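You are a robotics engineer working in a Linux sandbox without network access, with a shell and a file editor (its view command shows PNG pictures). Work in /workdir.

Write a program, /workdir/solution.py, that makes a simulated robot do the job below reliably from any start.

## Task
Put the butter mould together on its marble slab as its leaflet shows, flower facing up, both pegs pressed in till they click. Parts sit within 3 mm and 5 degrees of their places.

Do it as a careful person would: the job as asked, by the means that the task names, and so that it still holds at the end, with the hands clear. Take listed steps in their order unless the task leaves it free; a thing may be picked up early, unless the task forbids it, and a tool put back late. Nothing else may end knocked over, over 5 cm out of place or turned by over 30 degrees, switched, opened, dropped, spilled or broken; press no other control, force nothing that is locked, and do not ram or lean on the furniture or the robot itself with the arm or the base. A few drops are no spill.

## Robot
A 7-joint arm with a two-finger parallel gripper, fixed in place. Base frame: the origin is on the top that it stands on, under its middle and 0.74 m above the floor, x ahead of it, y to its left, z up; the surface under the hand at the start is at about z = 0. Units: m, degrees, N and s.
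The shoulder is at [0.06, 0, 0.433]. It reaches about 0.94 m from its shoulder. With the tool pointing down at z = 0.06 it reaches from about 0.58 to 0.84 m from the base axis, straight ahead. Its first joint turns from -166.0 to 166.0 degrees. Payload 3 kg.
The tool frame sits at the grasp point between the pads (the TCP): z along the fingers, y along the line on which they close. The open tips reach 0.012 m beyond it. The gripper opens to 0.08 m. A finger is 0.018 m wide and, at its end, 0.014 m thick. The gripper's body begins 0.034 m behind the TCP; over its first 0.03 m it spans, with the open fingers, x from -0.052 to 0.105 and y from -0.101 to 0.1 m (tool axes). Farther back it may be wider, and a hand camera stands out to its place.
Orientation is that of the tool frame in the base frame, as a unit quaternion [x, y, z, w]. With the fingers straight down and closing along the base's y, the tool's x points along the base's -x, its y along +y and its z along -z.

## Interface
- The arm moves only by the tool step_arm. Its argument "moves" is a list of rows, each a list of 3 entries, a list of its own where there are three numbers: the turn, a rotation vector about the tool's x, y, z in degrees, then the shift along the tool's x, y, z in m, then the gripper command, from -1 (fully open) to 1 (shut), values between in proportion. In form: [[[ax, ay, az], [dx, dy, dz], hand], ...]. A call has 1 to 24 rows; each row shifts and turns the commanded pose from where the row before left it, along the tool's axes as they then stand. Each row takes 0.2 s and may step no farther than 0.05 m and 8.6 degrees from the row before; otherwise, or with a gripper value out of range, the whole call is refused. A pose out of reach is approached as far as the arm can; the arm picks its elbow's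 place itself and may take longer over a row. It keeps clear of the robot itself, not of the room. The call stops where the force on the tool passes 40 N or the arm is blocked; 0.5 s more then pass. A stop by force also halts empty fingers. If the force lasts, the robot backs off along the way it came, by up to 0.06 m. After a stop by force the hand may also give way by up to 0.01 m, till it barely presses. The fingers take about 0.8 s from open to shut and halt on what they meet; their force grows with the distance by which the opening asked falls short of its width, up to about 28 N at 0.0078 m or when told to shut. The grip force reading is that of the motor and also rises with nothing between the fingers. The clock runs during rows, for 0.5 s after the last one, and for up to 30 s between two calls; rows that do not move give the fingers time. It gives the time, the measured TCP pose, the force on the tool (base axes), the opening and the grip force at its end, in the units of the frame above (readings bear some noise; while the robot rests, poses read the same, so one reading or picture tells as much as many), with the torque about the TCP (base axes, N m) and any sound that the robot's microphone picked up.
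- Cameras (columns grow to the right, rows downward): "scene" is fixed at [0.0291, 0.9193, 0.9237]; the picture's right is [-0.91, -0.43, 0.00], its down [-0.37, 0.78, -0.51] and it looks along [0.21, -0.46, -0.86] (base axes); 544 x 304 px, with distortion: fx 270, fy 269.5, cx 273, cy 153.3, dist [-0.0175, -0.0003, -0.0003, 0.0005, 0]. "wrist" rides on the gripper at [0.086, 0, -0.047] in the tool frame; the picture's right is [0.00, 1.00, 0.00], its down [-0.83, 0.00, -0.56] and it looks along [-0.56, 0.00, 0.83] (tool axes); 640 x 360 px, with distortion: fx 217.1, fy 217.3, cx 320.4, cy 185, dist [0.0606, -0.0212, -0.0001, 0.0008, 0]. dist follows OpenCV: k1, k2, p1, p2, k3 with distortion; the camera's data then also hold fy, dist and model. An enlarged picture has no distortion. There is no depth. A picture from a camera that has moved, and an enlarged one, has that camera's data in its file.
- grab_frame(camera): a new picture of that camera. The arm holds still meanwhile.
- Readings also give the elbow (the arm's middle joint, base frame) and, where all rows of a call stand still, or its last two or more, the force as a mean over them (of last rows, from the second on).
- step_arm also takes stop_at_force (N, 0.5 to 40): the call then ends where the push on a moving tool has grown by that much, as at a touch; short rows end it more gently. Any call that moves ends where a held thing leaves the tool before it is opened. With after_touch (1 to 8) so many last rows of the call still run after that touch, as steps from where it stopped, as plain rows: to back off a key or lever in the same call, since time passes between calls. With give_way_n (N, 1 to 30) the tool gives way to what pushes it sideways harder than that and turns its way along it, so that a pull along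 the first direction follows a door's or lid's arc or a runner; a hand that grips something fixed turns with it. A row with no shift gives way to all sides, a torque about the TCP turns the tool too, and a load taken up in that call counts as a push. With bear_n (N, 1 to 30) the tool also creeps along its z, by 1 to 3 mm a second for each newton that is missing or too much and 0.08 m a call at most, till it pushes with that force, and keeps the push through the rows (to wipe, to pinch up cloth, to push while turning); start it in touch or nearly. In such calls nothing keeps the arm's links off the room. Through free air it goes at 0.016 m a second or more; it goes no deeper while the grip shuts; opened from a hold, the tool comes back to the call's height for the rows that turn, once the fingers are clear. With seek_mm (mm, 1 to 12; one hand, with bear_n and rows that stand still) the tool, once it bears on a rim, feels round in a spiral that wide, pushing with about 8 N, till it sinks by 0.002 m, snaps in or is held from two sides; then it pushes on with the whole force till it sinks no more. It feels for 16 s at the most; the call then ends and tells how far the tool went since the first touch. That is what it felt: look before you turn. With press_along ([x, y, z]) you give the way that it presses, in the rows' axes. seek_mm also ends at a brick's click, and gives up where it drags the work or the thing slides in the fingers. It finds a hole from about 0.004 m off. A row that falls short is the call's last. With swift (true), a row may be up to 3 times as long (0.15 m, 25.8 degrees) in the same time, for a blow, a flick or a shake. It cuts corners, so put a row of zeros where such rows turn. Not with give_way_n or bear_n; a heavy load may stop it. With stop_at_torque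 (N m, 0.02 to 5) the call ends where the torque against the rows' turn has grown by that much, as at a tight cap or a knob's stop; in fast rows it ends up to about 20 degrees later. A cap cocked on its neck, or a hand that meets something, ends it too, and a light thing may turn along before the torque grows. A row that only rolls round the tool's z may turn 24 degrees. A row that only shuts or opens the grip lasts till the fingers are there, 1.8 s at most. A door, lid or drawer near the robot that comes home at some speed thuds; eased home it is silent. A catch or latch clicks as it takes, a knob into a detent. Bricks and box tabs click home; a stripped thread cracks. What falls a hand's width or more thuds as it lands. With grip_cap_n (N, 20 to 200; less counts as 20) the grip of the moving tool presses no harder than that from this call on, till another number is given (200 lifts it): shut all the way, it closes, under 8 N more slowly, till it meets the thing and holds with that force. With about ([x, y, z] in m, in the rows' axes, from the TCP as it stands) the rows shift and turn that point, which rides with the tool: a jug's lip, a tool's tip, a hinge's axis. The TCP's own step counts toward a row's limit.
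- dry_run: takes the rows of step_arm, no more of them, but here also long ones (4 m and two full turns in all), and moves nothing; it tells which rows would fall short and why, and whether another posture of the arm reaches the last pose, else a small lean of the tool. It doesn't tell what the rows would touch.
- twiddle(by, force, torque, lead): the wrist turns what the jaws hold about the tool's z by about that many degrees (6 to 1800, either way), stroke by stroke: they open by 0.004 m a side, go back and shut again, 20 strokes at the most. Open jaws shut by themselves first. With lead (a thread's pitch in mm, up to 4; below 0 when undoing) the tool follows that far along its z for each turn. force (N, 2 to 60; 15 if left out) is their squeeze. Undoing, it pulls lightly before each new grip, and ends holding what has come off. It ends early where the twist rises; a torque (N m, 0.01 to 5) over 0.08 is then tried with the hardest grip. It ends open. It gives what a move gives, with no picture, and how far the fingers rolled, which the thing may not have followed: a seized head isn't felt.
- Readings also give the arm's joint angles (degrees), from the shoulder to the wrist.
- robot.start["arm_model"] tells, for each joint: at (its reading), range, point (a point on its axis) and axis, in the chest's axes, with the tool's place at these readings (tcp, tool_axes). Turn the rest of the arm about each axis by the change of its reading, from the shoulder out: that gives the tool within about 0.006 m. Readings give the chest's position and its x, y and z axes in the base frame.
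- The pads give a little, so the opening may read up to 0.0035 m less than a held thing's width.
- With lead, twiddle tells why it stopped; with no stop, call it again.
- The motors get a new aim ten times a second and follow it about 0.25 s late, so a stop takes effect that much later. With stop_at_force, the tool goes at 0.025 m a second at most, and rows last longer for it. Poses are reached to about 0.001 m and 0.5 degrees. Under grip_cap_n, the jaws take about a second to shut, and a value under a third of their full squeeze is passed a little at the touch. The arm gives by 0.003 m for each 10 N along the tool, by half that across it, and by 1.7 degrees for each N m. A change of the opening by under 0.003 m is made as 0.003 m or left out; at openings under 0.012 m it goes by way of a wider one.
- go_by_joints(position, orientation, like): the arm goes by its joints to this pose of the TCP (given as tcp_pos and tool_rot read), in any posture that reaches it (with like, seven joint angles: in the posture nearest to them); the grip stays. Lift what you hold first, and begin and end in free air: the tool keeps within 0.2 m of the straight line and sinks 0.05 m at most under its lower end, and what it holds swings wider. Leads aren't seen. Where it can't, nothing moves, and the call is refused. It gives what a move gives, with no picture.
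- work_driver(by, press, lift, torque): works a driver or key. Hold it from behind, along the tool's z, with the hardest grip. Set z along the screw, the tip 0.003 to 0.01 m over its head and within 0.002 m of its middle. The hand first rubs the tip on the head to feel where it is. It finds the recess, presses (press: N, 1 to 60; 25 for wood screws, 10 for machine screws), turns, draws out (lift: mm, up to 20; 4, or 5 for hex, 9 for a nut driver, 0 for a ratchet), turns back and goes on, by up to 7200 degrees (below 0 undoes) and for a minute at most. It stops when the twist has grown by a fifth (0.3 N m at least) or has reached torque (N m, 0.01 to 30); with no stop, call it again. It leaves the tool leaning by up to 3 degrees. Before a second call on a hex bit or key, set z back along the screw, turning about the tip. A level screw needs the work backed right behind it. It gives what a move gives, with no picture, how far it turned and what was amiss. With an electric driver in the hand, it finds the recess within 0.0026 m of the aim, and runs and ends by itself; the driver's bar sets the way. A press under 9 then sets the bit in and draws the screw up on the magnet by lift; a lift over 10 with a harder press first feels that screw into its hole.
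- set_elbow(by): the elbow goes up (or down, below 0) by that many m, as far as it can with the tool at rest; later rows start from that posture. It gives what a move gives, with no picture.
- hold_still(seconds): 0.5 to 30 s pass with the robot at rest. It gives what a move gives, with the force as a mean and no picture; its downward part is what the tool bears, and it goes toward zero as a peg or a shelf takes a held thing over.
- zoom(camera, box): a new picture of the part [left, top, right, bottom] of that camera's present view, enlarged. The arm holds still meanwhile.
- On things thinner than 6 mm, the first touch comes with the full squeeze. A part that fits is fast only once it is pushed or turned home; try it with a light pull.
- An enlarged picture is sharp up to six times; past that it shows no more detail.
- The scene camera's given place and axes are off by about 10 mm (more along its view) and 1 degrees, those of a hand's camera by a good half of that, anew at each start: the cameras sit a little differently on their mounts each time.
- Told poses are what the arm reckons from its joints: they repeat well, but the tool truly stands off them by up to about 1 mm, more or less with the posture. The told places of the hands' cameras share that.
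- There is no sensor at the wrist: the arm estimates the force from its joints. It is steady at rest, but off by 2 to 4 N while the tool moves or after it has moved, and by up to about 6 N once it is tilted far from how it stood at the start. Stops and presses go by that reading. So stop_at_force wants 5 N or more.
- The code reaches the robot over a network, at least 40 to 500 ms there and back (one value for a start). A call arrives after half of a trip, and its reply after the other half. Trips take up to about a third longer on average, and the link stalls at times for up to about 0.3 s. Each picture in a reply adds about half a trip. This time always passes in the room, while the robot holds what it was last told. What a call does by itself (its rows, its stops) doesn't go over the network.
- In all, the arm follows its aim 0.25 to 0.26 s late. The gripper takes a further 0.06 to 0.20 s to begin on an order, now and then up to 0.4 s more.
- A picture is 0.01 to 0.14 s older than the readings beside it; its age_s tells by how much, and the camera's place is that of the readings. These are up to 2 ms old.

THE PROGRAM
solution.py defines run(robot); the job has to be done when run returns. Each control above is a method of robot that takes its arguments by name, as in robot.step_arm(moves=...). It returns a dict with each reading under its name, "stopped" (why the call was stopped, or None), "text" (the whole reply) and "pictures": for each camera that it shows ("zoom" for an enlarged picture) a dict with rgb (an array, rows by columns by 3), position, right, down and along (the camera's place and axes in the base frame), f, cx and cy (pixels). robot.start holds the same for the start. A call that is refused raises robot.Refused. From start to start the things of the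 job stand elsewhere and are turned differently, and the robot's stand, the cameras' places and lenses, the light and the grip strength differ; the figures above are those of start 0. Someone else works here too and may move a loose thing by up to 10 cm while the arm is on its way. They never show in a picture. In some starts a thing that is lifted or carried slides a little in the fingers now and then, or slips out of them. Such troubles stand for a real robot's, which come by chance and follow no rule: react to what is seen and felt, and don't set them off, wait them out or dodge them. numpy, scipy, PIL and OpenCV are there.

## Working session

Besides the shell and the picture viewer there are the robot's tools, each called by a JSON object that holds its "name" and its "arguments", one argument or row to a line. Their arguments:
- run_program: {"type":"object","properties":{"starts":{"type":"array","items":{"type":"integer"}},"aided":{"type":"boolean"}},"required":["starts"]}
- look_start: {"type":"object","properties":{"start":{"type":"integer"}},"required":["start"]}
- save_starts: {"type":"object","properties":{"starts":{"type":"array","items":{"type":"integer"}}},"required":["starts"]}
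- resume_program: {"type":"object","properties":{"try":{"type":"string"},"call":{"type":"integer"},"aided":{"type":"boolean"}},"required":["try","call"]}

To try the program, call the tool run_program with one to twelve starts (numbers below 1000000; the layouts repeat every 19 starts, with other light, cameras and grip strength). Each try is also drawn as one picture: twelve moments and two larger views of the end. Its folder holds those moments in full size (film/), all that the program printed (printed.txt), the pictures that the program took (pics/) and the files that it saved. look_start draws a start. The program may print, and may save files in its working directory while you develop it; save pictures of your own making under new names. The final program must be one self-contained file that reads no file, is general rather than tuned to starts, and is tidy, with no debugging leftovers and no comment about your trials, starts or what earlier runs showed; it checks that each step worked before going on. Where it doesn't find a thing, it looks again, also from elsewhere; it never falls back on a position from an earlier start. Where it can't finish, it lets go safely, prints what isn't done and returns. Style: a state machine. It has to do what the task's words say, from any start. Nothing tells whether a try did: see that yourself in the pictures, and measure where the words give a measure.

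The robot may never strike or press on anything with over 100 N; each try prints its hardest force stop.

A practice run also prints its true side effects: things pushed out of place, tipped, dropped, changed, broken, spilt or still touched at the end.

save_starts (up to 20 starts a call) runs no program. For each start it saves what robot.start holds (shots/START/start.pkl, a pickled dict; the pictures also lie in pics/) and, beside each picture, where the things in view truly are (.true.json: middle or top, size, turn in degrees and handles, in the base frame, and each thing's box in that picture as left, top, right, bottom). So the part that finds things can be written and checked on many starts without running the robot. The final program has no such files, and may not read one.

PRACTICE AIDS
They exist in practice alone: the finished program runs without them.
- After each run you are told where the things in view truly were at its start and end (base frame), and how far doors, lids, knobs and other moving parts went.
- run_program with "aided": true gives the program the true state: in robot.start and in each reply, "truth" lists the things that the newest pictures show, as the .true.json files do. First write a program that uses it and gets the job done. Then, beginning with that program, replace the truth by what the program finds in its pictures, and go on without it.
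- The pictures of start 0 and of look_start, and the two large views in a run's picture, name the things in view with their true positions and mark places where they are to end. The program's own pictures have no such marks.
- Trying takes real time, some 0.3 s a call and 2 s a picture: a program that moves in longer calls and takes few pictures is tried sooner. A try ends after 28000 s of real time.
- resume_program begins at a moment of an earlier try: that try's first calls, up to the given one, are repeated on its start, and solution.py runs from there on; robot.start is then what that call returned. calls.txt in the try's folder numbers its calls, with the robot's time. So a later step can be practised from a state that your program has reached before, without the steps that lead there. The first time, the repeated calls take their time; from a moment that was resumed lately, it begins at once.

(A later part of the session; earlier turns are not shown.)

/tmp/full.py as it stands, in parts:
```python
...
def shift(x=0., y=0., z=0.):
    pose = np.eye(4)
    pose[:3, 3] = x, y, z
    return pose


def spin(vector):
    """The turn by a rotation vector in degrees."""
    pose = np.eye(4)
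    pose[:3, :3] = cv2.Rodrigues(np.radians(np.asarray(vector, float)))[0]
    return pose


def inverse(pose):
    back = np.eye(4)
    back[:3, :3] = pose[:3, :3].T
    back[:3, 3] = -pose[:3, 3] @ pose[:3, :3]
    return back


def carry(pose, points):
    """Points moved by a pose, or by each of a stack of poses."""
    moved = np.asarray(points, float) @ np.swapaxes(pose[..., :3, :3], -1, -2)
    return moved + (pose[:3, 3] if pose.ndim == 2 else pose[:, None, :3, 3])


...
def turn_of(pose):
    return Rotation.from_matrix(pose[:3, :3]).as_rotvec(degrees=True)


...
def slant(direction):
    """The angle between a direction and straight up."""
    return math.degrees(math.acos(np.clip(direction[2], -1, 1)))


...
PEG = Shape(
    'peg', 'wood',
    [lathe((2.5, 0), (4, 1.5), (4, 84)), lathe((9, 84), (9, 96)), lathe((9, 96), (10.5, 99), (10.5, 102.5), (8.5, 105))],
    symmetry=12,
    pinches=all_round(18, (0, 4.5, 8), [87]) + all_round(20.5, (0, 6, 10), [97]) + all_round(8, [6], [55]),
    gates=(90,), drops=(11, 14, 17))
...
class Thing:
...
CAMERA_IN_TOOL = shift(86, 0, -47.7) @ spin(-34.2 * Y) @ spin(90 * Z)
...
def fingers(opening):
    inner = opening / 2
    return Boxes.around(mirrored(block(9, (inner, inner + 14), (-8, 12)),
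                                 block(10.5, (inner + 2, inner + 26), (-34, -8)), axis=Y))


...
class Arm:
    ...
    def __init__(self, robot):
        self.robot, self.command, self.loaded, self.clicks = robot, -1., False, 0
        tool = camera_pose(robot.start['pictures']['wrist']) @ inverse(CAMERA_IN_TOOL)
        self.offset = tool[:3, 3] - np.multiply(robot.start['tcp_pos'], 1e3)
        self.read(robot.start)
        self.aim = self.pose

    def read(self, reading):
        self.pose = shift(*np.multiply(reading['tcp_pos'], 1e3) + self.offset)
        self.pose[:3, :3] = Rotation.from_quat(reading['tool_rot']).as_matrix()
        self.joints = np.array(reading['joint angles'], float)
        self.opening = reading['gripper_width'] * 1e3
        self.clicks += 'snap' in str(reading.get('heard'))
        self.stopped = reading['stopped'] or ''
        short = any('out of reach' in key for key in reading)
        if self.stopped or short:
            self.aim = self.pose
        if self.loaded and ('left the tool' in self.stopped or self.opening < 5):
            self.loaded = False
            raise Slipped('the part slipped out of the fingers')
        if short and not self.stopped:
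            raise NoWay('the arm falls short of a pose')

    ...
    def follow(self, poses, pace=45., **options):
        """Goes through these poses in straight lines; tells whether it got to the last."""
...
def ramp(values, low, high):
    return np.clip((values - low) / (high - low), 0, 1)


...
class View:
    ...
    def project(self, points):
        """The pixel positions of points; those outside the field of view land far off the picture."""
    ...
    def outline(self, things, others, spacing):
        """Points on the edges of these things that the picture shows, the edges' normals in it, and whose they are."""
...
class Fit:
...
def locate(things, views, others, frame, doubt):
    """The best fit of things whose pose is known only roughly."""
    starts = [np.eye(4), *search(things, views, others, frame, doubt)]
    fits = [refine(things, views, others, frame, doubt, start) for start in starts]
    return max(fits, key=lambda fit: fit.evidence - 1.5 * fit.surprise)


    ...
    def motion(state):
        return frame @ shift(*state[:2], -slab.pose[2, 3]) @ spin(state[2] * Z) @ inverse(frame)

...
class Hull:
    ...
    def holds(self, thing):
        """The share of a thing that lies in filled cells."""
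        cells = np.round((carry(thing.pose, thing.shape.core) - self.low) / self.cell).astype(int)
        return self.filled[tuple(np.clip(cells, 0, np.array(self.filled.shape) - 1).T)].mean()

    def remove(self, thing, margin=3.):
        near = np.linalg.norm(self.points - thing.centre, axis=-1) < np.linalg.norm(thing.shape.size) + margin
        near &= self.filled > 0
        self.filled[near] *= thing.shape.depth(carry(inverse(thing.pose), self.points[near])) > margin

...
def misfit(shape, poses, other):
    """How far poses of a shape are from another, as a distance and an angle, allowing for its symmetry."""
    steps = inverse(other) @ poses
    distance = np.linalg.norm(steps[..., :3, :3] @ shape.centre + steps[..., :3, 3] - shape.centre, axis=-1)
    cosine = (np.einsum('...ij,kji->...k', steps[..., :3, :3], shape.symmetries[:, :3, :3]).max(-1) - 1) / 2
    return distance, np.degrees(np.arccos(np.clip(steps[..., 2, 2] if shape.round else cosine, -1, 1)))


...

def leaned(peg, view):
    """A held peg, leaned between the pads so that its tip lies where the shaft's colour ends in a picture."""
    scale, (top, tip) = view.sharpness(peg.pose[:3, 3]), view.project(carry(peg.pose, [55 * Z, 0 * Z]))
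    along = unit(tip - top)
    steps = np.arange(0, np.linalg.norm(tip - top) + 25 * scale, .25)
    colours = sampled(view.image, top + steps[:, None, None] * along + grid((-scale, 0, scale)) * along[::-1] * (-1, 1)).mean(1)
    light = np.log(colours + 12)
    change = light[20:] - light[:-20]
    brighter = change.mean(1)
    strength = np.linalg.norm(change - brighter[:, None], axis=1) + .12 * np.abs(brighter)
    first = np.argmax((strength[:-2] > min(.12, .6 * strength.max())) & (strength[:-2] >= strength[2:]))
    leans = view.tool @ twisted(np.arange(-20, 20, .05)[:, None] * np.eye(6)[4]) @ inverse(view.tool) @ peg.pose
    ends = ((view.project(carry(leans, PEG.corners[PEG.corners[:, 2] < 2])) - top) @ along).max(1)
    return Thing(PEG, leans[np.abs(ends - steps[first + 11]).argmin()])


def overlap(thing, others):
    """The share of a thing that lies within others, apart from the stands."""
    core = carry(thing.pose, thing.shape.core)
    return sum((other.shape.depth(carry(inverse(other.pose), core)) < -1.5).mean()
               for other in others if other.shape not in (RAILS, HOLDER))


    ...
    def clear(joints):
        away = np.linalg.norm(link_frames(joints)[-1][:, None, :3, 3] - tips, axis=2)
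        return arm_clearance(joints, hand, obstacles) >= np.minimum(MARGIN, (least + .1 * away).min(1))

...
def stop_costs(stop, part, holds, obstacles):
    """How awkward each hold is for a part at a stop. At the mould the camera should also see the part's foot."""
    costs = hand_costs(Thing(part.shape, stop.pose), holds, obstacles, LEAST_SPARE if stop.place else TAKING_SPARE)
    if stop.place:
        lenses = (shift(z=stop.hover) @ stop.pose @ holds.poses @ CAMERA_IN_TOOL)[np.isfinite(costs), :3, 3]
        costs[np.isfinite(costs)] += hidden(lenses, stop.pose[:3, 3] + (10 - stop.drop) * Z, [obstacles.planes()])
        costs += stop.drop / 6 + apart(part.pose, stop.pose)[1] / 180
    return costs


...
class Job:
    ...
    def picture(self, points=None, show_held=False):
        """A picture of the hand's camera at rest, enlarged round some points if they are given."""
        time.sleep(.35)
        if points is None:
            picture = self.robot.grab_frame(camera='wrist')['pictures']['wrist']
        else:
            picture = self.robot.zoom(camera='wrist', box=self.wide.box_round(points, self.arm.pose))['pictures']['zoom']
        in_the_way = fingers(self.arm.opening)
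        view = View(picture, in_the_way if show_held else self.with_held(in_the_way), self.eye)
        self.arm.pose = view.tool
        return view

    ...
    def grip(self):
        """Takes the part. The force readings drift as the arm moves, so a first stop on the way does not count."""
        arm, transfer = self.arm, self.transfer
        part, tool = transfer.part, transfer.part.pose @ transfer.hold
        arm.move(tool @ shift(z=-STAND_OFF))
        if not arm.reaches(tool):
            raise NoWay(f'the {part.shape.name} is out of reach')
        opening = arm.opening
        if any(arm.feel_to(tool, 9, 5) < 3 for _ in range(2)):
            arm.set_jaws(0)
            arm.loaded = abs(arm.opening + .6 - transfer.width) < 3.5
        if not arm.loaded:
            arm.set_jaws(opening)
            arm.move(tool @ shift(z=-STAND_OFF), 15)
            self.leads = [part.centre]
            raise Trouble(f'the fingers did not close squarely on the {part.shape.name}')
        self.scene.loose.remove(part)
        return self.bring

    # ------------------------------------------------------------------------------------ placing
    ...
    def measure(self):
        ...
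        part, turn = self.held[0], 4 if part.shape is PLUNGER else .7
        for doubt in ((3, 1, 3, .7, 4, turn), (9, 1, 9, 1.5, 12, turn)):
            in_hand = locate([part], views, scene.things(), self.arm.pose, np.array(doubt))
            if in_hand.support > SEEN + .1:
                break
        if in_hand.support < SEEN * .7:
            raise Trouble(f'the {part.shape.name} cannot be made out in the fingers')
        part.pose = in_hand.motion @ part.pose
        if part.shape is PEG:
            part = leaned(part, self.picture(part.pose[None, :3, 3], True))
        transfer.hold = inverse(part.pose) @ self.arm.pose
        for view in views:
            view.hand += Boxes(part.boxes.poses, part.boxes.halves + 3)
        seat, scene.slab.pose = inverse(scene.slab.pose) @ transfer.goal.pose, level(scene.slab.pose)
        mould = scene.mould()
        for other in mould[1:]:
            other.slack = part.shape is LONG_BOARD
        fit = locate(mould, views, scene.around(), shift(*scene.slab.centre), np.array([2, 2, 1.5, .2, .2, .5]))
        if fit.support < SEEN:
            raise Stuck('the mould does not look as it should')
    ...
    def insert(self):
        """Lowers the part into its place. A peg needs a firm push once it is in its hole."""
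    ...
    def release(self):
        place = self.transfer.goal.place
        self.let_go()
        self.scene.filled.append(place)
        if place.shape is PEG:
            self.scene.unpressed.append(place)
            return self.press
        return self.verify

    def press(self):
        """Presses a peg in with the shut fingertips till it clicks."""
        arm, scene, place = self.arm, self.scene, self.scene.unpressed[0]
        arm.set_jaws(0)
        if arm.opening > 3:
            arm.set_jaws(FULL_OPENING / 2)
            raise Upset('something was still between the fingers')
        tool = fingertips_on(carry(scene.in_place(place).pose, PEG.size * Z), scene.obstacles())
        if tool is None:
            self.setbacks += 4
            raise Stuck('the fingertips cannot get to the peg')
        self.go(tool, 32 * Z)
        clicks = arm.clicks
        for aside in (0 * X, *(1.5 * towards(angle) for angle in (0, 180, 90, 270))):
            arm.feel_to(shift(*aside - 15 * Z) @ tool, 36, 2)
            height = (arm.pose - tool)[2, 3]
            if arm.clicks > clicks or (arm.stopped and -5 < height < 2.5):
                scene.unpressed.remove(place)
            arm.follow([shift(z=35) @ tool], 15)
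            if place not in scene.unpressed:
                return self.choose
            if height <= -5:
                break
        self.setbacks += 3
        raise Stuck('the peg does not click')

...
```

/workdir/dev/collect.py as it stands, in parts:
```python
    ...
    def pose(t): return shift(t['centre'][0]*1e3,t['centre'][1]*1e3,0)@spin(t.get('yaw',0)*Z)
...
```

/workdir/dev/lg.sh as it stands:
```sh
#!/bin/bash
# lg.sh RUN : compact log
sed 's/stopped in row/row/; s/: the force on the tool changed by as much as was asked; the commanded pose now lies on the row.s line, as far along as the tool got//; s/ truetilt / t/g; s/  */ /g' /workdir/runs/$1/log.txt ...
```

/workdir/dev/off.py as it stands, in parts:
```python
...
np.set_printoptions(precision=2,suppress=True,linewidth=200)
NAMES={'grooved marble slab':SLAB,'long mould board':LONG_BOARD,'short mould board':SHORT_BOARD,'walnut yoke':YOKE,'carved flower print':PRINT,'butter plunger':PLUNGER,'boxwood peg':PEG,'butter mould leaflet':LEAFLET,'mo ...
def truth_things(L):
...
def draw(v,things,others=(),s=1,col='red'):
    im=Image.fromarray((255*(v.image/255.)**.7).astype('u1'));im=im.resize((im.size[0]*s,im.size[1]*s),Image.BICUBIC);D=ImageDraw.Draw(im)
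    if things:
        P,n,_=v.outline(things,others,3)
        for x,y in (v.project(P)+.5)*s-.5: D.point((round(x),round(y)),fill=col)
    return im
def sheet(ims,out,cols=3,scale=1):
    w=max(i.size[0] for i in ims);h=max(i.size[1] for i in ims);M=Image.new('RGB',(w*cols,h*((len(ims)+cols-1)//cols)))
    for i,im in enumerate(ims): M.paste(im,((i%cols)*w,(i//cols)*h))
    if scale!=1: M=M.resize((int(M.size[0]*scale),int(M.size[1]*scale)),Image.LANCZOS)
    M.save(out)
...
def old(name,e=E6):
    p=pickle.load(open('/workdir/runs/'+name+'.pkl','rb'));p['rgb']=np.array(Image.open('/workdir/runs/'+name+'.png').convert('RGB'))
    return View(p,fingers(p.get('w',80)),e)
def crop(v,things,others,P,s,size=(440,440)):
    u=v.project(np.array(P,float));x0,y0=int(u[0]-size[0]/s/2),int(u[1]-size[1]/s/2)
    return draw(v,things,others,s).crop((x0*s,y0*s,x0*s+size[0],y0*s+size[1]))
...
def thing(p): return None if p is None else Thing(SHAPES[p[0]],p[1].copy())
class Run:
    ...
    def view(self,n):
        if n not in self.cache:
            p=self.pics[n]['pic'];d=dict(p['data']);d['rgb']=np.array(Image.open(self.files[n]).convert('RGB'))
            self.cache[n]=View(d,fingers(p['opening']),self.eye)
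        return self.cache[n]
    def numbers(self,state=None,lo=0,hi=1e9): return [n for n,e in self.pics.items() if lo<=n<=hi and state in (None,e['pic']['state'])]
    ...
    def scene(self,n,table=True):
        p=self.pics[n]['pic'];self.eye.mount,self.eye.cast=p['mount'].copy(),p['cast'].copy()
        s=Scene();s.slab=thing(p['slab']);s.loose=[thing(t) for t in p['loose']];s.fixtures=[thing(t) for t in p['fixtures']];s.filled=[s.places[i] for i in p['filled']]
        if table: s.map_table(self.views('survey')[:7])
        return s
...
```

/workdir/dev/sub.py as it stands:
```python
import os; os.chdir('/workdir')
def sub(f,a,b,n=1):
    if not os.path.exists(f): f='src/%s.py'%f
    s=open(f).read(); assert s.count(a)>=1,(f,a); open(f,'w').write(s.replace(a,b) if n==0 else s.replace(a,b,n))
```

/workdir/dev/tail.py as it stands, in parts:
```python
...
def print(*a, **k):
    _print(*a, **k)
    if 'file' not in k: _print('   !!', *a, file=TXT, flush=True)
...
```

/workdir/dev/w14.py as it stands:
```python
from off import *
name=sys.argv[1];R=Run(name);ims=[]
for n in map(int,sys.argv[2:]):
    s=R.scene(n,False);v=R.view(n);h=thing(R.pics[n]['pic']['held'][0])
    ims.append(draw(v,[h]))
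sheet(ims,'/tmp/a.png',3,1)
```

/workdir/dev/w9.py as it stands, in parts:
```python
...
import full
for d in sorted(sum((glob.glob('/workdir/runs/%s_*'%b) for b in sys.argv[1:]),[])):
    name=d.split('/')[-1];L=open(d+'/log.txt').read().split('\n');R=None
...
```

View /tmp/a.png

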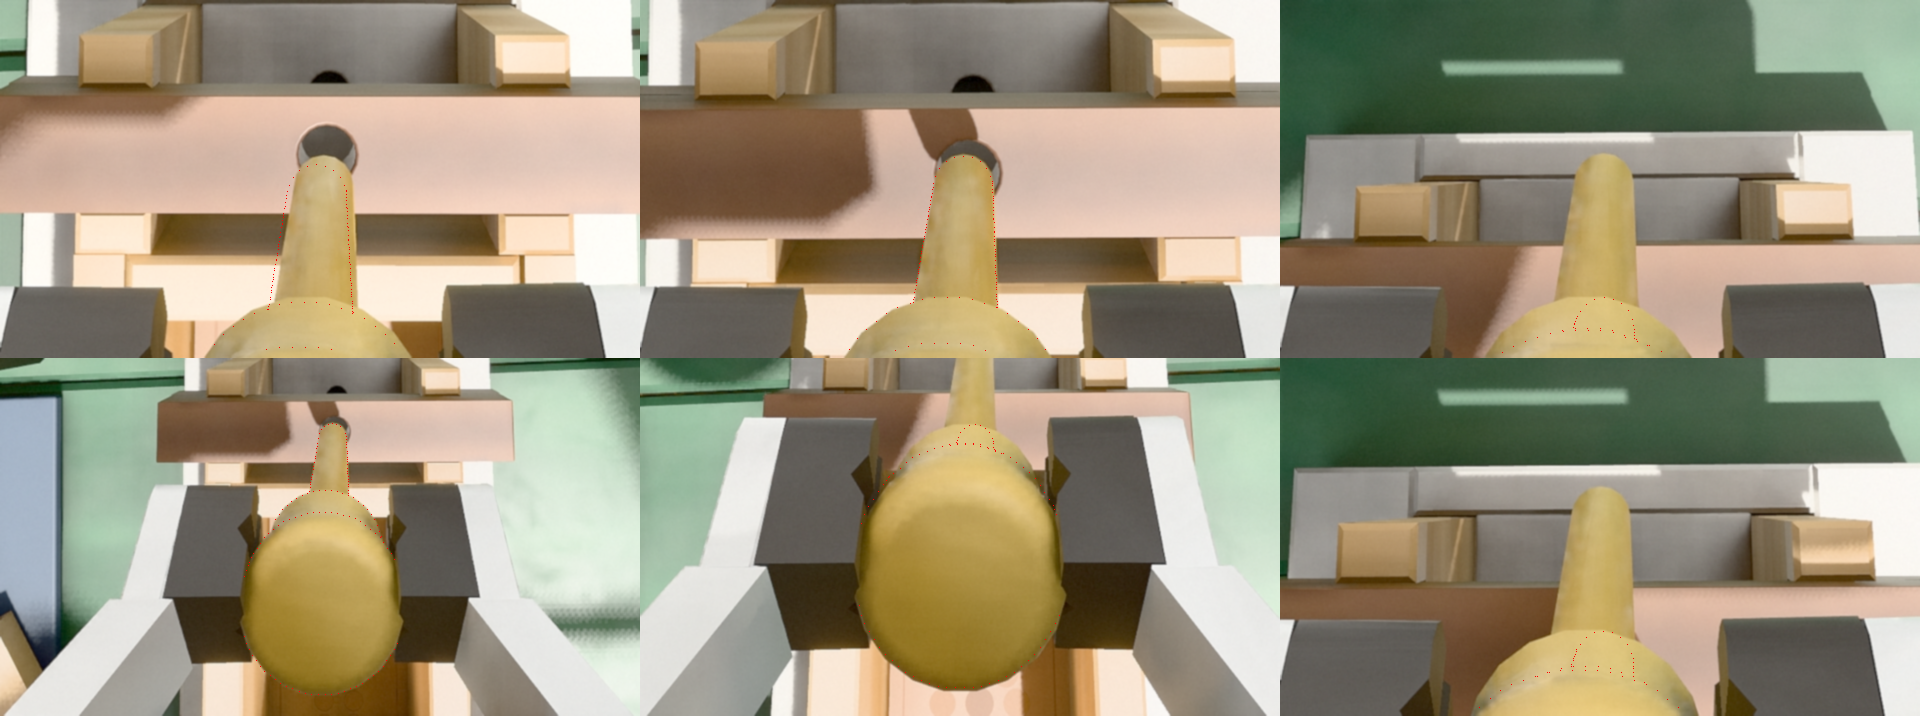

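```bash
cd /workdir; export OMP_NUM_THREADS=1; cp src/d_vision_find.py /tmp/old_find.py; python - <<'E'
import sys; sys.path.insert(0,'dev')
from sub import sub
sub('d_vision_find','''    steps = np.arange(0, np.linalg.norm(tip - top) + 25 * scale, .25)
''','''    head = ((view.project(carry(peg.pose, PEG.corners[PEG.corners[:, 2] > 80])) - top) @ along).max()
    steps = np.arange(max(0, head + 2 * scale), max(head, np.linalg.norm(tip - top)) + 25 * scale, .25)
''')
sub('g_plan','''        costs += stop.drop / 6''','''        if part.shape is PEG:
            lenses = (holds.poses @ CAMERA_IN_TOOL)[:, :3, 3]
            costs += 4 * ramp(np.linalg.norm(lenses[:, :2], axis=1) / np.maximum(lenses[:, 2], 1), .25, .15)
        costs += stop.drop / 6''')
sub('h_job','''            self.scene.unpressed.append(place)
            return self.press
''','''            self.scene.unpressed.append(place)
''')
sub('h_job','''        clicks = arm.clicks
        for aside''','''        for aside''')
sub('h_job','''            height = (arm.pose - tool)[2, 3]
            if arm.clicks > clicks or (arm.stopped and -5 < height < 2.5):
                scene.unpressed.remove(place)
            arm.follow([shift(z=35) @ tool], 15)
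            if place not in scene.unpressed:
                return self.choose
            if height <= -5:
                break
''','''            height = (arm.pose - tool)[2, 3]
            arm.follow([shift(z=35) @ tool], 15)
            if arm.clicked:
                scene.unpressed.remove(place)
                return self.choose
            if height < 2.5:
                break
''')
sub('h_job','''        self.scene.loose.remove(part)
        return self.bring''','''        self.scene.loose.remove(part)
        arm.clicked = False
        return self.bring''')
sub('c_arm','self.loaded, self.clicks = robot, -1., False, 0','self.loaded, self.clicked = robot, -1., False, False')
sub('c_arm',"self.clicks += 'snap'","self.clicked |= 'snap'")
E
cd dev; cat > w15.py <<'E'
from off import *
import full,re
s=open('/tmp/old_find.py').read();ns=dict(vars(full));exec(s[s.index('def leaned'):s.index('def overlap')],ns);old=ns['leaned']
for a in (0,10,20,30,40,50,60,70,80,90):
    l=(shift(z=97)@spin(180*X)@spin(a*Y)@CAMERA_IN_TOOL)[:3,3];print(a,round(np.hypot(*l[:2])/l[2],2),end='; ')
print();D=[]
for d in sorted(sum((glob.glob('/workdir/runs/%s_*'%b) for b in ('028','034','035')),[])):
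    if not os.path.isdir(d.replace('/runs/','/data/')): continue
    R=Run(d.split('/')[-1])
    for n in R.numbers('align'):
        p=R.pics[n]['pic']
        if p['held'] and p['held'][0][0]=='peg' and n-1 in R.pics and n-2 in R.pics and R.pics[n-2]['call']=='grab_frame':
            R.scene(n,False);v=R.view(n);h=thing(p['held'][0]);a,b=old(h,v),leaned(h,v)
            x,y=misfit(PEG,a.pose,h.pose)[1],misfit(PEG,b.pose,h.pose)[1];D.append(y)
            if abs(x-y)>.15 or y>2.5: print(d[-12:],n,'tilt %.0f old %.1f new %.1f'%(slant(-(inverse(h.pose)@v.tool)[:3,2]),x,y))
            R.cache.clear()
print(len(D),np.percentile(D,[50,90,99]))
E
python w15.py
```

```text
0 0.59; 10 0.48; 20 0.38; 30 0.28; 40 0.19; 50 0.1; 60 0.01; 70 0.08; 80 0.17; 90 0.26; 
035_start110 306 tilt 0 old 5.5 new 5.5
035_start110 310 tilt 6 old 5.4 new 5.4
035_start110 314 tilt 1 old 7.2 new 7.2
035_start110 321 tilt 8 old 2.9 new 2.9
/035_start81 319 tilt 70 old 17.7 new 17.7
/035_start81 324 tilt 51 old 5.5 new 5.5
/035_start89 344 tilt 5 old 14.1 new 14.1
/035_start89 350 tilt 9 old 17.9 new 17.9
/035_start89 357 tilt 9 old 5.8 new 5.8
/035_start89 363 tilt 9 old 18.4 new 18.4
/035_start89 377 tilt 9 old 16.6 new 16.6
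/035_start91 289 tilt 39 old 11.0 new 0.1
/035_start91 309 tilt 51 old 0.1 new 9.3
218 [ 0.1   0.86 17.56]
```

```bash
cd /workdir; export OMP_NUM_THREADS=1; cat dev/sm.sh; sh dev/sm.sh 035_start89 300 460 | grep -v "^ check" | cut -c1-250
```

```text
#!/bin/bash
# sm.sh RUN FROM TO [width]: log between call numbers, without listings
/workdir/dev/lg.sh $1 400 | awk -v a=$2 -v b=$3 '/^[A-Z_]+ #/{n=substr($2,2)+0} n>=a&&n<=b' | sed 's/ real=[0-9]*//; s/ slab [-0-9. ]*yaw [-0-9.]* tilt [0-9.]*//; s/heard=None //; s/step_arm stopped=//; s/\. / /g; s/\.\]/]/g' | grep -v '^\(RELEASE\|VERIFY\|CHOOSE\|BRING\|GRIP\)' | cut -c1-${4:-170}
 plan yoke cost 3.7 hold [-15 0 33] tilt 20 w 18 drop 5.5 seat q [-110 41 -0 126 0 32 0] [-44 14 1 166 4 19 0]
APPROACH #300 t=637
 yoke -99.1 -430.1 0.1 yaw -110.5 tilt 0.3 [err [-1.1 0.9 0 ] -1 t0]
 width 17.0 q [-108 41 -2 126 3 32 -2]
ALIGN #311 t=653
 #313 sup 0.94 0.78 d0.11 off [ 1.8 0.5 41.8] [ 0.4 0.2 -0.1] hold [-16.1 -0.1 32.6] 19.8 [err [-0.6 0 -0.2] 0 t0] [err [-0.3 0.7 0.3] 0 t0]
 #316 sup 0.94 0.77 d0.09 off [ 0.7 0.1 22.5] [ 0 0.1 -0 ] hold [-16.2 -0.1 32.6] 19.7 [err [-0.7 0.7 -0.4] 0 t1] [err [-0.7 0.8 0.3] 0 t0]
INSERT #316 t=657
 ends [ 0.2 0.4 -0.5] q [-42 14 -0 166 5 19 0]
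 plan peg cost 3.1 hold [ 0 0 97] tilt 10 w 20.5 drop 11 seat q [-81 27 -3 153 -4 -10 6] [ -14 14 2 161 0 15 -176]
APPROACH #320 t=665
 peg 105.4 -416.1 8.2 yaw -178.2 tilt 0.4 [err [-0.6 0.5 0.7] 0 t0]
 width 19.0 q [-82 27 -2 153 -3 -10 8]
ALIGN #334 t=713
 #337 sup 0.76 0.75 d0.14 off [ 0.9 24.6 100.6] [14.8 -0.3 -0.1] hold [-0 -0.1 98 ] 4.7 [err [-12.6 3.8 0.6] 0 t1] [err [-0.7 1.8 -0.1] 0 t0]
 plan peg cost 3.4 hold [-0 -0.1 98 ] tilt 10 w 20.5 drop 11 seat q [ -10 -8 -2 164 0 35 -176] [-26 15 17 165 25 2 42]
ALIGN #341 t=736
 #344 sup 0.66 0.75 d0.12 off [ -0.1 -24.1 101.6] [-13.7 -0.6 0.3] hold [ 0.1 1.1 97.9] 8.8 [err [-0.6 0.7 -0.8] 0 t15] [err [ 0 1.3 -0.1] 0 t0]
 plan peg cost 2.7 hold [ 0.1 1.1 97.9] tilt 5 w 20.5 drop 11 seat q [-55 -15 49 168 37 28 36] [ -13 14 0 163 -2 12 -174]
ALIGN #347 t=758
 #350 sup 0.78 0.74 d0.14 off [ 0.3 29.7 103.2] [17 0.2 -0.4] hold [ 0.1 -0.1 98.1] 8.6 [err [-15.7 4.6 1.7] 0 t1] [err [-0.8 1.8 -0.1] 0 t0]
 plan peg cost 3.2 hold [ 0.1 -0.1 98.1] tilt 9 w 20.5 drop 11 seat q [ -9 -9 -3 165 -1 33 -174] [-27 15 18 163 38 7 30]
ALIGN #354 t=781
 #357 sup 0.62 0.75 d0.11 off [ 0.3 -30.4 103 ] [-17.4 -0.7 -0.1] hold [ 0 1.1 98.1] 8.8 [err [-1.4 0.4 -1.1] 0 t18] [err [0.1 1.5 0.1] 0 t0]
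 plan peg cost 2.7 hold [ 0 1.1 98.1] tilt 9 w 20.5 drop 11 seat q [ 20 -13 -39 168 -0 26 60] [ -12 14 0 163 -2 12 -174]
ALIGN #360 t=803
 #363 sup 0.78 0.75 d0.14 off [ 0.7 30.4 103.7] [17.5 0 -0.3] hold [ 0.1 -0.1 98.1] 9.1 [err [-15.8 4.7 1.3] 0 t1] [err [-0.5 1.6 0.1] 0 t0]
 plan peg cost 3.2 hold [ 0.1 -0.1 98.1] tilt 8 w 20.5 drop 11 seat q [ -23 -10 13 165 4 33 -178] [-36 15 24 164 29 6 36]
ALIGN #367 t=825
 #370 sup 0.81 0.76 d0.11 off [ -0.6 -31.1 103.7] [-18.7 -0 0.4] hold [ 0.1 0.1 97.9] 9.5 [err [-1.1 0.1 -0.9] 0 t19] [err [-0 1.3 0 ] 0 t0]
 plan peg cost 2.7 hold [ 0.1 0.1 97.9] tilt 10 w 20.5 drop 11 seat q [ 20 -13 -39 168 1 26 58] [ -11 14 -0 162 1 13 -176]
ALIGN #374 t=847
 #377 sup 0.79 0.74 d0.14 off [ 0.9 27.3 103.1] [16.3 -0.3 -0.3] hold [ 0.1 -0.1 98.1] 7.2 [err [-13.7 4.2 1.9] 0 t1] [err [-0.7 1.7 0.1] 0 t0]
 plan peg cost 3.3 hold [ 0.1 -0.1 98.1] tilt 9 w 20.5 drop 11 seat q [ -13 -9 1 164 1 34 -176] [-32 15 21 164 28 4 38]
 #378 go_by_joints stopped=the held thing left the tool; the commanded pose is now the measured one heard=thud f=[-0.5, -1.9, -0.9] tcp=[399.4 49.2 240.7] w=0.0 q=[ 6 -12
 !! bring: the part slipped out of the fingers
SEARCH #378 t=865
 peg 141.0 -380.9 7.6 yaw 53.0 tilt 0.3 [err [-0.2 0.9 0.1] 0 t0]
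 peg 400.1 32.2 14.1 yaw 73.2 tilt 76.9 [err [ 3.3 11.2 -1 ] 0 t79]
 plunger 198.8 -302.0 7.9 yaw 45.0 tilt 0.1 [err [-0.3 1 -0.1] -0 t0]
MAKE_ROOM #385 t=877
 plan peg cost 7.3 hold [18.5 0.8 78.2] tilt 30 w 0 drop 0.0 rest 442.4 47.6 14.1 yaw 73.2 tilt 76.9 q [ 4 33 -5 146 -40 29 -6] [ 5 35 -3 139 -34 34 -10]
APPROACH #385 t=877
 #388 row 3: the force on the tool passed its limit at 42 N (the readings are from after the stop); the commanded pose is now the measured one f=[0.1, 0.7, -2.0] tcp=[382
 !! approach: the arm was stopped on its way
INSPECT #388 t=912
SEARCH #395 t=921
 peg 141.0 -380.9 7.6 yaw 53.0 tilt 0.3 [err [-0.2 0.9 0.1] 0 t0]
 peg 397.4 22.1 15.4 yaw 72.2 tilt 78.1 [err [-0.3 1.2 -0.7] 0 t79]
 plunger 198.8 -302.0 7.9 yaw 45.0 tilt 0.1 [err [-0.3 1 -0.1] -0 t0]
MAKE_ROOM #401 t=936
 plan peg cost 6.2 hold [19.3 -1 74.5] tilt 45 w 0 drop 0.0 rest 462.5 76.7 15.4 yaw 72.2 tilt 78.1 q [ 7 37 -3 138 -36 48 -6] [ 13 42 -2 125 -27 56 -10]
APPROACH #401 t=936
 #405 row 4: the force on the tool passed its limit at 51 N (the readings are from after the stop); the commanded pose is now the measured one f=[1.1, -0.2, -2.5] tcp=[38
 !! approach: the arm was stopped on its way
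INSPECT #405 t=972
SEARCH #413 t=983
 peg 141.0 -380.9 7.6 yaw 53.0 tilt 0.3 [err [-0.2 0.9 0.1] 0 t0]
 peg 397.3 21.4 17.2 yaw 72.1 tilt 79.0 [err [-0.5 0.3 0.2] 0 t79]
 plunger 198.8 -302.0 7.9 yaw 45.0 tilt 0.1 [err [-0.3 1 -0.1] -0 t0]
MAKE_ROOM #420 t=1000
 plan peg cost 6.3 hold [19.4 -1 74.2] tilt 45 w 0 drop 0.0 rest 462.4 76.0 17.2 yaw 72.1 tilt 79.0 q [ 7 37 -3 138 -37 48 -6] [ 13 42 -2 125 -27 56 -10]
APPROACH #420 t=1000
 #424 row 4: the force on the tool passed its limit at 51 N (the readings are from after the stop); the commanded pose is now the measured one f=[0.8, 0.1, 2.0] tcp=[381.
 !! approach: the arm was stopped on its way
INSPECT #424 t=1039
SEARCH #432 t=1051
 peg 397.0 22.0 15.6 yaw 72.3 tilt 78.6 [err [-0.6 1 -1.1] 0 t79]
 peg 141.0 -380.9 7.6 yaw 53.0 tilt 0.3 [err [-0.2 0.9 0.1] 0 t0]
 plunger 198.8 -302.0 7.9 yaw 45.0 tilt 0.1 [err [-0.3 1 -0.1] -0 t0]
MAKE_ROOM #438 t=1067
 plan peg cost 6.2 hold [19.3 -1 74.3] tilt 45 w 0 drop 0.0 rest 462.2 76.6 15.6 yaw 72.3 tilt 78.6 q [ 7 38 -3 138 -36 47 -6] [ 13 42 -2 125 -27 56 -10]
APPROACH #438 t=1067
 #442 row 4: the force on the tool passed its limit at 40 N (the readings are from after the stop); the commanded pose is now the measured one f=[0.9, -0.6, 0.0] tcp=[378
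 !! approach: the arm was stopped on its way
INSPECT #442 t=1105
SEARCH #451 t=1117
 peg 141.0 -380.9 7.6 yaw 53.0 tilt 0.3 [err [-0.2 0.9 0.1] 0 t0]
 peg 397.2 21.7 15.3 yaw 72.1 tilt 78.9 [err [-0.6 0.7 -1.6] 0 t79]
 plunger 198.8 -302.0 7.9 yaw 45.0 tilt 0.1 [err [-0.3 1 -0.1] -0 t0]
MAKE_ROOM #457 t=1132
 plan peg cost 6.3 hold [19.4 -1 74.2] tilt 45 w 0 drop 0.0 rest 462.3 76.4 15.3 yaw 72.1 tilt 78.9 q [ 7 38 -3 138 -36 47 -6] [ 13 42 -2 125 -27 55 -10]
APPROACH #457 t=1132
 #461 row 4: the force on the tool passed its limit at 40 N (the readings are from after the stop); the commanded pose is now the measured one f=[-1.4, -1.1, 1.7] tcp=[37
 !! approach: the arm was stopped on its way
```

```bash
cd /workdir/dev; export OMP_NUM_THREADS=1; sleep 3; python w14.py 035_start89 343 344 350 357 363 377
```

```text
(no output)
```

View /tmp/a.png

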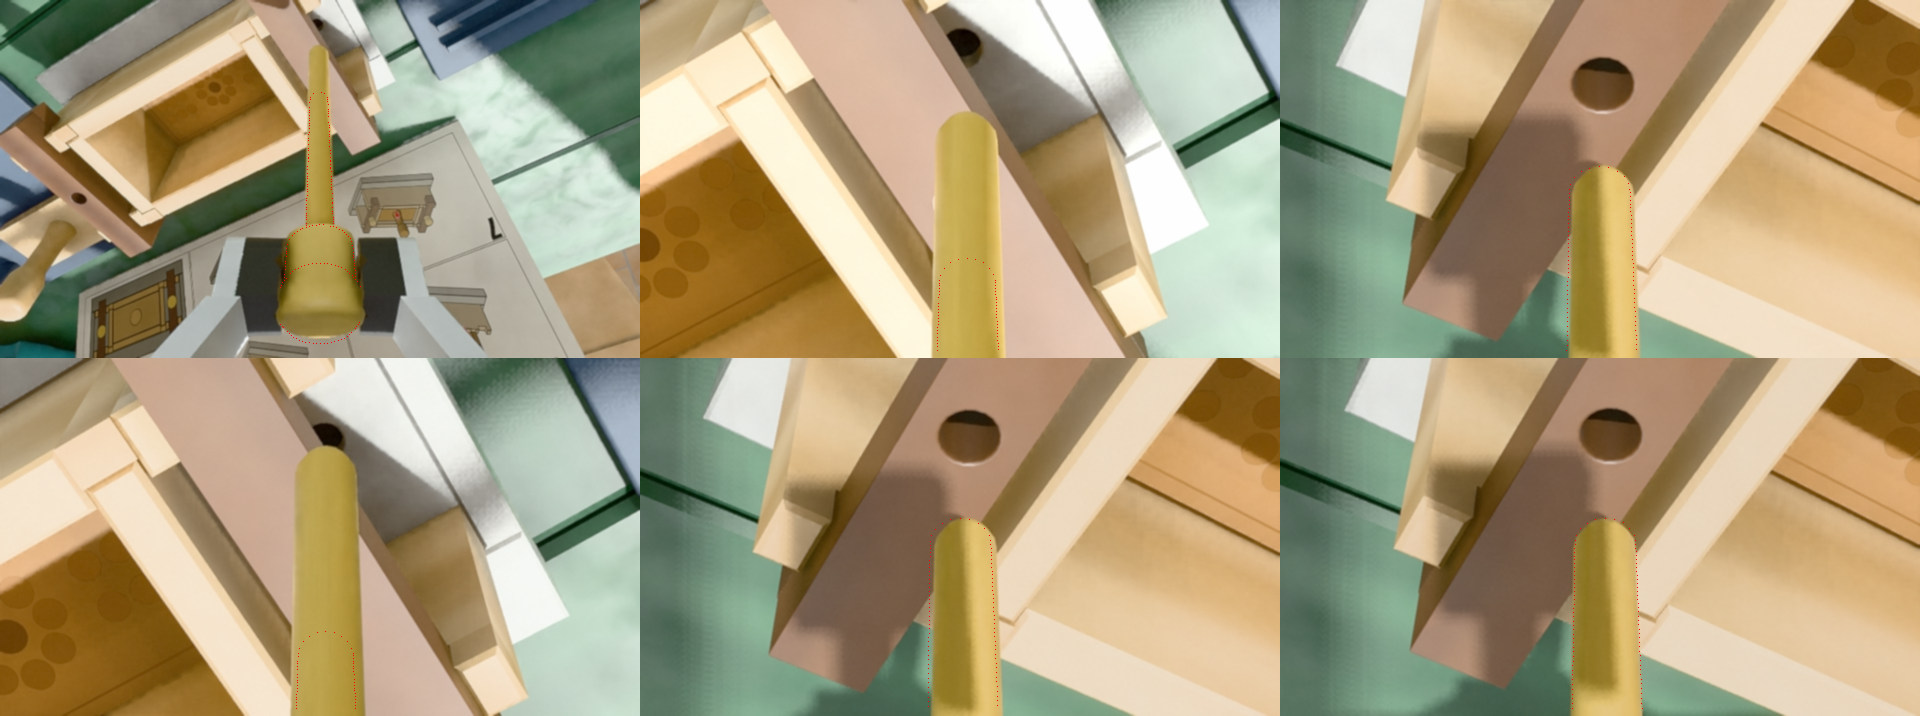

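```bash
cd /workdir; export OMP_NUM_THREADS=1; python - <<'E'
import sys; sys.path.insert(0,'dev')
from sub import sub
sub('d_vision_find','''    """A held peg, leaned between the pads so that its tip lies where the shaft's colour ends in a picture."""
''','''    """A held peg, leaned between the pads so that its tip lies where the shaft's colour ends in a picture.

    Shadows change the colour too, so the first change is taken with which the whole outline fits well.
    """
''')
sub('d_vision_find','''    first = np.argmax((strength[:-2] > min(.12, .6 * strength.max())) & (strength[:-2] >= strength[2:]))
''','''    peaks = np.flatnonzero((strength >= min(.08, strength.max())) & (strength == maximum_filter1d(strength, 21)))
''')
sub('d_vision_find','''    return Thing(PEG, leans[np.abs(ends - steps[first + 11]).argmin()])
''','''    pegs = [Thing(PEG, leans[np.abs(ends - steps[peak + 10]).argmin()]) for peak in peaks]
    fits = [refine([peg], [view], [], view.tool, np.array([.1, .3, .1, .5, .02, .5]), reaches=(3, 2)).evidence for peg in pegs]
    return pegs[np.argmax(fits > np.max(fits) - 4)]
''')
E
head -22 src/a_base.py
cd dev; cat > w15.py <<'E'
from off import *
import full,re
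s=open('/tmp/old_find.py').read();ns=dict(vars(full));exec(s[s.index('def leaned'):s.index('def overlap')],ns);old=ns['leaned']
D=[];EV=[];_r=full.refine
def refine(*a,**k):
    f=_r(*a,**k);EV.append((a[0][0].pose,f.evidence));return f
full.refine=refine
for d in sorted(sum((glob.glob('/workdir/runs/%s_*'%b) for b in sys.argv[1:]),[])):
    if not os.path.isdir(d.replace('/runs/','/data/')): continue
    R=Run(d.split('/')[-1])
    for n in R.numbers('align'):
        p=R.pics[n]['pic']
        if p['held'] and p['held'][0][0]=='peg' and n-1 in R.pics and n-2 in R.pics and R.pics[n-2]['call']=='grab_frame':
            R.scene(n,False);v=R.view(n);h=thing(p['held'][0]);v.hand=fingers(p['opening'])
            V=[R.view(n-2),R.view(n-1)]
            for doubt in ((3, 1, 3, .7, 4, .7), (9, 1, 9, 1.5, 12, .7)):
                f=locate([h],V,[],v.tool,np.array(doubt))
                if f.support>.6: break
            h.pose=f.motion@h.pose;EV.clear()
            a,b=old(h,v),leaned(h,v)
            lean=lambda q: turn_of(inverse(v.tool)@q@inverse(h.pose)@v.tool)[1]
            x,y=lean(a.pose),lean(b.pose);D.append(x-y)
            T=R.pics[n]['reply'].get('truth') or [];T=T if isinstance(T,list) else T['things']
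            t=min([t for t in T if t['name']=='boxwood peg'],key=lambda t:np.linalg.norm(np.array(t['centre'])*1e3-h.centre),default={})
            if abs(x-y)>.15 or abs(slant(b.pose[:3,2])-(t.get('tilt') or 0))>1.6: print(d[-12:],n,'old %.1f new %.1f; slant %.1f true %s'%(x,y,slant(b.pose[:3,2]),t.get('tilt')),' '.join('%.1f:%.0f'%(lean(q),e) for q,e in EV),flush=True)
            R.cache.clear()
print(len(D),np.mean(np.clip(D,-.2,.2)),np.percentile(np.abs(D),[50,90,99]))
E
```

```text
"""Puts the butter mould together on its marble slab, in the order of its leaflet.

Lengths are in mm, angles in degrees, forces in N. A pose is a 4 x 4 matrix. A part's own frame has
its origin in the middle of its foot, x along its length and z up.
"""
import itertools
import math
import time
from contextlib import suppress
from copy import copy
from dataclasses import dataclass
from functools import cache, cached_property, partial

import cv2
import numpy as np
from scipy.optimize import least_squares
from scipy.sparse.csgraph import dijkstra
from scipy.spatial import ConvexHull, KDTree
from scipy.spatial.transform import Rotation

X, Y, Z = np.eye(3)
```

```bash
cd /workdir; export OMP_NUM_THREADS=1; sed -i 's/^from scipy.optimize import least_squares/from scipy.ndimage import maximum_filter1d\nfrom scipy.optimize import least_squares/' src/a_base.py; cd dev; (python w15.py 028 034 > /tmp/r0.txt 2>&1 &); sleep 4; python w15.py 035; sleep 30; cat /tmp/r0.txt
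```

```text
035_start100 336 old -3.9 new -3.5; slant 0.6 true 0 -3.5:22 -2.2:21 -1.7:16 1.2:-4
035_start110 306 old -5.4 new -0.1; slant 1.3 true 1 -4.9:3 -0.1:40 0.6:33 1.3:36 4.5:-9 5.0:-6 7.6:-4 8.8:-31 9.6:-25 12.6:-36
035_start110 314 old -10.6 new -9.7; slant 6.7 true 0 -10.4:-1 -9.7:2 -3.2:0 -1.7:-6 -0.4:5 0.1:3 3.4:-4 4.2:-28 7.6:-28 8.5:-25 12.2:-35 12.7:-35
035_start110 436 old -0.2 new 0.4; slant 0.7 true 0 -0.2:4 0.4:9 0.7:6 5.3:-15 7.7:-17 8.0:-19
/035_start78 424 old -0.3 new -0.0; slant 0.2 true 1 -0.0:38 0.7:20 4.5:-2 7.1:-6 8.4:-9 9.1:-9 11.8:-11 12.2:-14
/035_start78 459 old -0.2 new 0.1; slant 0.3 true 0 0.1:41 1.6:9 2.9:19 3.4:11 6.4:-5 6.8:-5 10.9:-15 11.3:-15
/035_start81 319 old -18.6 new -18.3; slant 18.5 true 0 -18.3:-1
/035_start81 324 old -0.6 new -0.6; slant 16.6 true 19 -0.6:1
/035_start83 315 old -3.2 new -2.9; slant 0.2 true 0 -2.9:34 -1.2:9 -0.1:4 8.4:-10 9.7:-15 11.1:-13 14.5:-24
/035_start86 360 old -3.1 new -0.2; slant 2.8 true 0 -3.1:-13 -2.0:-11 -0.2:-2 0.1:-4 10.2:-23 11.6:-27
/035_start89 337 old -14.1 new 0.1; slant 0.9 true 1 -15.4:-2 -14.1:1 0.1:26 5.7:-1 6.3:1 10.1:-27 11.0:-38
/035_start89 350 old -17.3 new 0.7; slant 1.0 true 1 -17.3:1 0.7:30 5.7:-7 6.2:-6 10.0:-15 11.2:-27
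/035_start89 357 old 6.3 new 9.7; slant 20.9 true 18 6.3:-23 7.9:-29 8.4:-33 9.7:-2 12.5:-2
/035_start89 363 old -18.2 new 0.3; slant 1.1 true 1 -18.2:1 0.3:21 5.3:-5 5.9:-7 9.6:-12 10.6:-17
/035_start89 377 old -16.4 new 0.0; slant 0.6 true 1 -17.5:-1 -16.5:1 0.0:22 5.3:-5 5.9:-4 9.7:-35 10.6:-36
/035_start91 289 old -11.1 new -0.0; slant 0.1 true 0 -0.0:38 1.1:10 2.4:-11 3.8:-15 5.1:-16 5.8:-21 6.3:-18
/035_start91 295 old -11.1 new -0.0; slant 11.0 true 11 -0.0:37 1.9:-9 6.6:-16 7.8:-13
/035_start91 300 old -10.6 new 0.5; slant 10.9 true 11 0.5:30 2.2:-7 7.0:-11
/035_start91 305 old -8.0 new 3.2; slant 10.8 true 12 3.2:-3 5.2:-14 10.3:-32 11.6:-34
/035_start91 309 old -5.7 new 5.3; slant 11.9 true 12 -5.7:-11 5.3:37 7.2:8
/035_start91 313 old -9.2 new 2.0; slant 11.2 true 11 2.0:41 3.9:7 8.9:-24 10.3:-24
/035_start96 573 old -0.2 new 0.7; slant 0.8 true 0 -15.0:0 -0.2:-0 0.7:16 1.5:-3 2.1:-1 2.7:4 4.1:8 4.9:2 5.2:3 5.7:2 6.9:3 8.1:6
/035_start96 577 old 0.2 new 1.3; slant 1.6 true 0 0.2:-3 1.3:9 1.7:-1 3.2:-5 4.4:1 6.9:-3
75 -0.05133333333333314 [ 0.   11.08 18.13]
/028_start41 232 old -2.9 new -0.0; slant 2.3 true 0 -3.0:0 -0.5:4 -0.0:10 3.3:-14 8.7:-17 13.4:-21 13.9:-17
/028_start57 365 old -0.1 new 0.8; slant 0.8 true 0 -0.1:25 0.8:32 12.7:-37 13.7:-35 14.7:-35
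/028_start57 383 old -0.0 new 0.8; slant 1.0 true 0 -3.4:11 -1.4:24 -0.1:28 0.8:35 13.3:-29 14.4:-30
/028_start57 387 old -0.0 new 0.9; slant 1.0 true 0 -1.1:24 -0.0:26 0.9:30 13.6:-30 14.6:-35 15.6:-36
/028_start57 395 old -0.1 new 0.8; slant 1.2 true 1 -1.0:26 -0.1:27 0.8:33 13.9:-38 14.9:-37
/028_start57 401 old -2.5 new -3.4; slant 1.0 true 1 -3.4:25 -2.5:25 -1.3:27 10.5:-30 11.5:-28 12.6:-32
/028_start57 405 old -0.1 new 0.8; slant 1.0 true 1 -0.1:24 0.8:35 12.6:-28 13.7:-33 14.7:-36
/028_start57 409 old -0.1 new 0.7; slant 0.9 true 1 -0.1:30 0.7:34 12.6:-32 13.7:-36 14.7:-31
/028_start57 427 old -2.6 new -0.0; slant 0.2 true 0 -2.6:8 -0.0:34 0.9:31 13.1:-30 14.1:-28 15.1:-28
/028_start57 431 old -0.1 new 0.8; slant 0.6 true 0 -1.0:26 -0.1:29 0.8:33 14.9:-40
/028_start57 435 old -0.0 new 0.8; slant 0.5 true 1 -0.7:28 -0.0:27 0.8:35
/028_start57 439 old -2.2 new -3.5; slant 3.2 true 1 -3.5:22 -2.2:25 -1.2:21 14.1:-36
/028_start57 455 old -0.8 new -1.5; slant 1.1 true 0 -4.6:18 -1.5:31 -0.9:29 0.1:34 12.1:-26 13.1:-34 14.2:-30
/028_start57 459 old -0.2 new 0.6; slant 1.1 true 1 -11.2:2 -1.1:26 -0.3:24 0.6:30 12.5:-25 13.6:-25 14.6:-29
/028_start57 463 old -0.1 new 0.7; slant 0.8 true 0 -0.1:28 0.7:33 11.7:-15 12.7:-19 13.8:-31
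/028_start57 473 old -2.9 new -1.8; slant 1.5 true 1 -2.9:20 -1.8:26 10.1:-28 11.2:-22 12.1:-33
/028_start57 477 old -2.7 new -1.8; slant 1.2 true 1 -2.7:21 -1.8:26 9.9:-24 10.9:-23 11.8:-23 14.1:-24
/028_start57 481 old -2.7 new -3.7; slant 0.7 true 1 -3.7:29 -2.7:24 -1.9:29 9.7:-28 10.8:-33 11.7:-34 14.1:-24 15.2:-22
/028_start57 489 old -0.2 new 0.6; slant 1.3 true 1 -1.2:28 -0.2:31 0.6:38 12.3:-35 13.2:-35 14.2:-28
/028_start57 508 old -2.8 new -2.4; slant 0.6 true 1 -2.4:33 0.5:7 1.0:11 1.6:9
/028_start57 516 old -0.1 new 0.4; slant 1.1 true 1 -0.1:30 0.4:36 1.3:37 2.3:4 3.3:18
/028_start57 520 old -0.9 new -0.5; slant 1.1 true 1 -0.5:34 1.4:3 2.4:21
/028_start57 526 old -0.0 new 0.3; slant 1.0 true 1 0.3:37 1.6:32 2.6:4 3.5:8
/028_start57 530 old -0.1 new 0.3; slant 0.6 true 1 0.3:36 2.1:14 3.1:16 4.2:16 8.9:-10
/028_start57 534 old -0.1 new 0.3; slant 0.6 true 1 0.3:38 2.0:17 3.0:11 4.0:17 7.9:-15
/028_start57 538 old -0.0 new 0.3; slant 0.6 true 1 0.3:35 2.2:8 3.2:14 4.1:19 7.8:-13
/028_start57 556 old -1.8 new -1.6; slant 0.2 true 0 -1.6:34 1.4:11 2.4:7 3.4:8 8.1:-25
/028_start57 560 old 0.0 new 0.3; slant 0.2 true 0 -0.7:1 0.3:37 3.4:14 4.4:12 5.3:8 5.9:-2
/028_start57 582 old -1.9 new -1.4; slant 0.2 true 0 -1.4:34 0.9:4 1.8:15 2.8:10 5.9:-15 7.9:-17
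/028_start57 586 old -0.1 new 0.3; slant 0.4 true 1 0.3:38 2.7:12 3.8:19 4.7:11 14.8:-17
/028_start57 592 old -0.1 new 0.3; slant 0.6 true 1 -0.1:31 0.3:39 2.3:5 3.3:21 4.3:12 8.8:-10 14.7:-18
/028_start57 596 old -0.1 new 0.4; slant 0.7 true 1 -0.1:31 0.4:36 1.0:33 2.1:20 2.9:12 6.7:-18 7.0:-19
/028_start57 600 old -2.6 new -2.2; slant 0.4 true 1 -2.2:31 -1.2:31 -0.2:4 0.8:14 3.5:2 5.8:-16 14.6:-23
/028_start57 630 old -0.2 new 0.3; slant 0.8 true 1 0.3:36 1.6:36 2.6:4 3.5:6 8.2:-9
/028_start59 388 old -0.2 new -0.9; slant 0.7 true 1 -0.9:22 -0.2:4 2.5:11 3.0:12 4.4:4
/028_start65 252 old -0.2 new 0.5; slant 0.4 true 0 -0.2:25 0.5:32 3.4:-1 4.1:-6 4.6:-5 8.2:-25 8.6:-24 12.1:-27 12.5:-24
/028_start65 265 old 0.9 new -0.4; slant 0.9 true 1 -0.4:23 0.9:27 3.1:-8 3.6:-6 4.6:-2 5.3:-8 7.2:-21 12.5:-20
/028_start68 224 old -0.6 new -0.4; slant 1.2 true 1 -0.4:34 1.5:2 5.0:-16 7.2:-21 9.5:-26 10.3:-24 13.8:-37
/028_start73 330 old -0.1 new 0.9; slant 0.8 true 0 -0.1:30 0.9:37 2.7:0 3.2:5 14.2:-15
/028_start74 414 old -3.6 new 0.1; slant 3.4 true 1 -3.6:-20 0.1:0 0.8:2 1.7:1
```

```bash
cd /workdir/dev; export OMP_NUM_THREADS=1; cat > w16.py <<'E'
from off import *
import full,re
s=open('/tmp/old_find.py').read();ns=dict(vars(full));exec(s[s.index('def leaned'):s.index('def overlap')],ns);old=ns['leaned']
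ims=[]
for arg in sys.argv[1:]:
    name,n=arg.split(':');R=Run(name.replace('_','_start'));n=int(n);p=R.pics[n]['pic']
    R.scene(n,False);v=R.view(n);h=thing(p['held'][0])
    V=[R.view(n-2),R.view(n-1)]
    for doubt in ((3, 1, 3, .7, 4, .7), (9, 1, 9, 1.5, 12, .7)):
        f=locate([h],V,[],v.tool,np.array(doubt))
        if f.support>.6: break
    h.pose=f.motion@h.pose
    a,b=old(h,v),leaned(h,v);S=3
    im=draw(v,[],[],S);D=ImageDraw.Draw(im)
    for t,col in ((a,'red'),(b,'blue')):
        P,_,_=v.outline([t],[],3)
        for x,y in (v.project(P)+.5)*S-.5: D.ellipse((x-1,y-1,x+1,y+1),fill=col)
    u=v.project(b.pose[:3,3])*S;ims.append(im.crop((int(u[0]-190),int(u[1]-200),int(u[0]+190),int(u[1]+200))))
sheet(ims,'/tmp/a.png',4,1)
E
python w16.py 028_57:365 028_57:439 028_57:516 028_59:388 028_65:252 028_73:330 035_96:577 035_110:314 035_86:360 028_41:232 028_74:414 035_81:319
```

```text
(no output)
```

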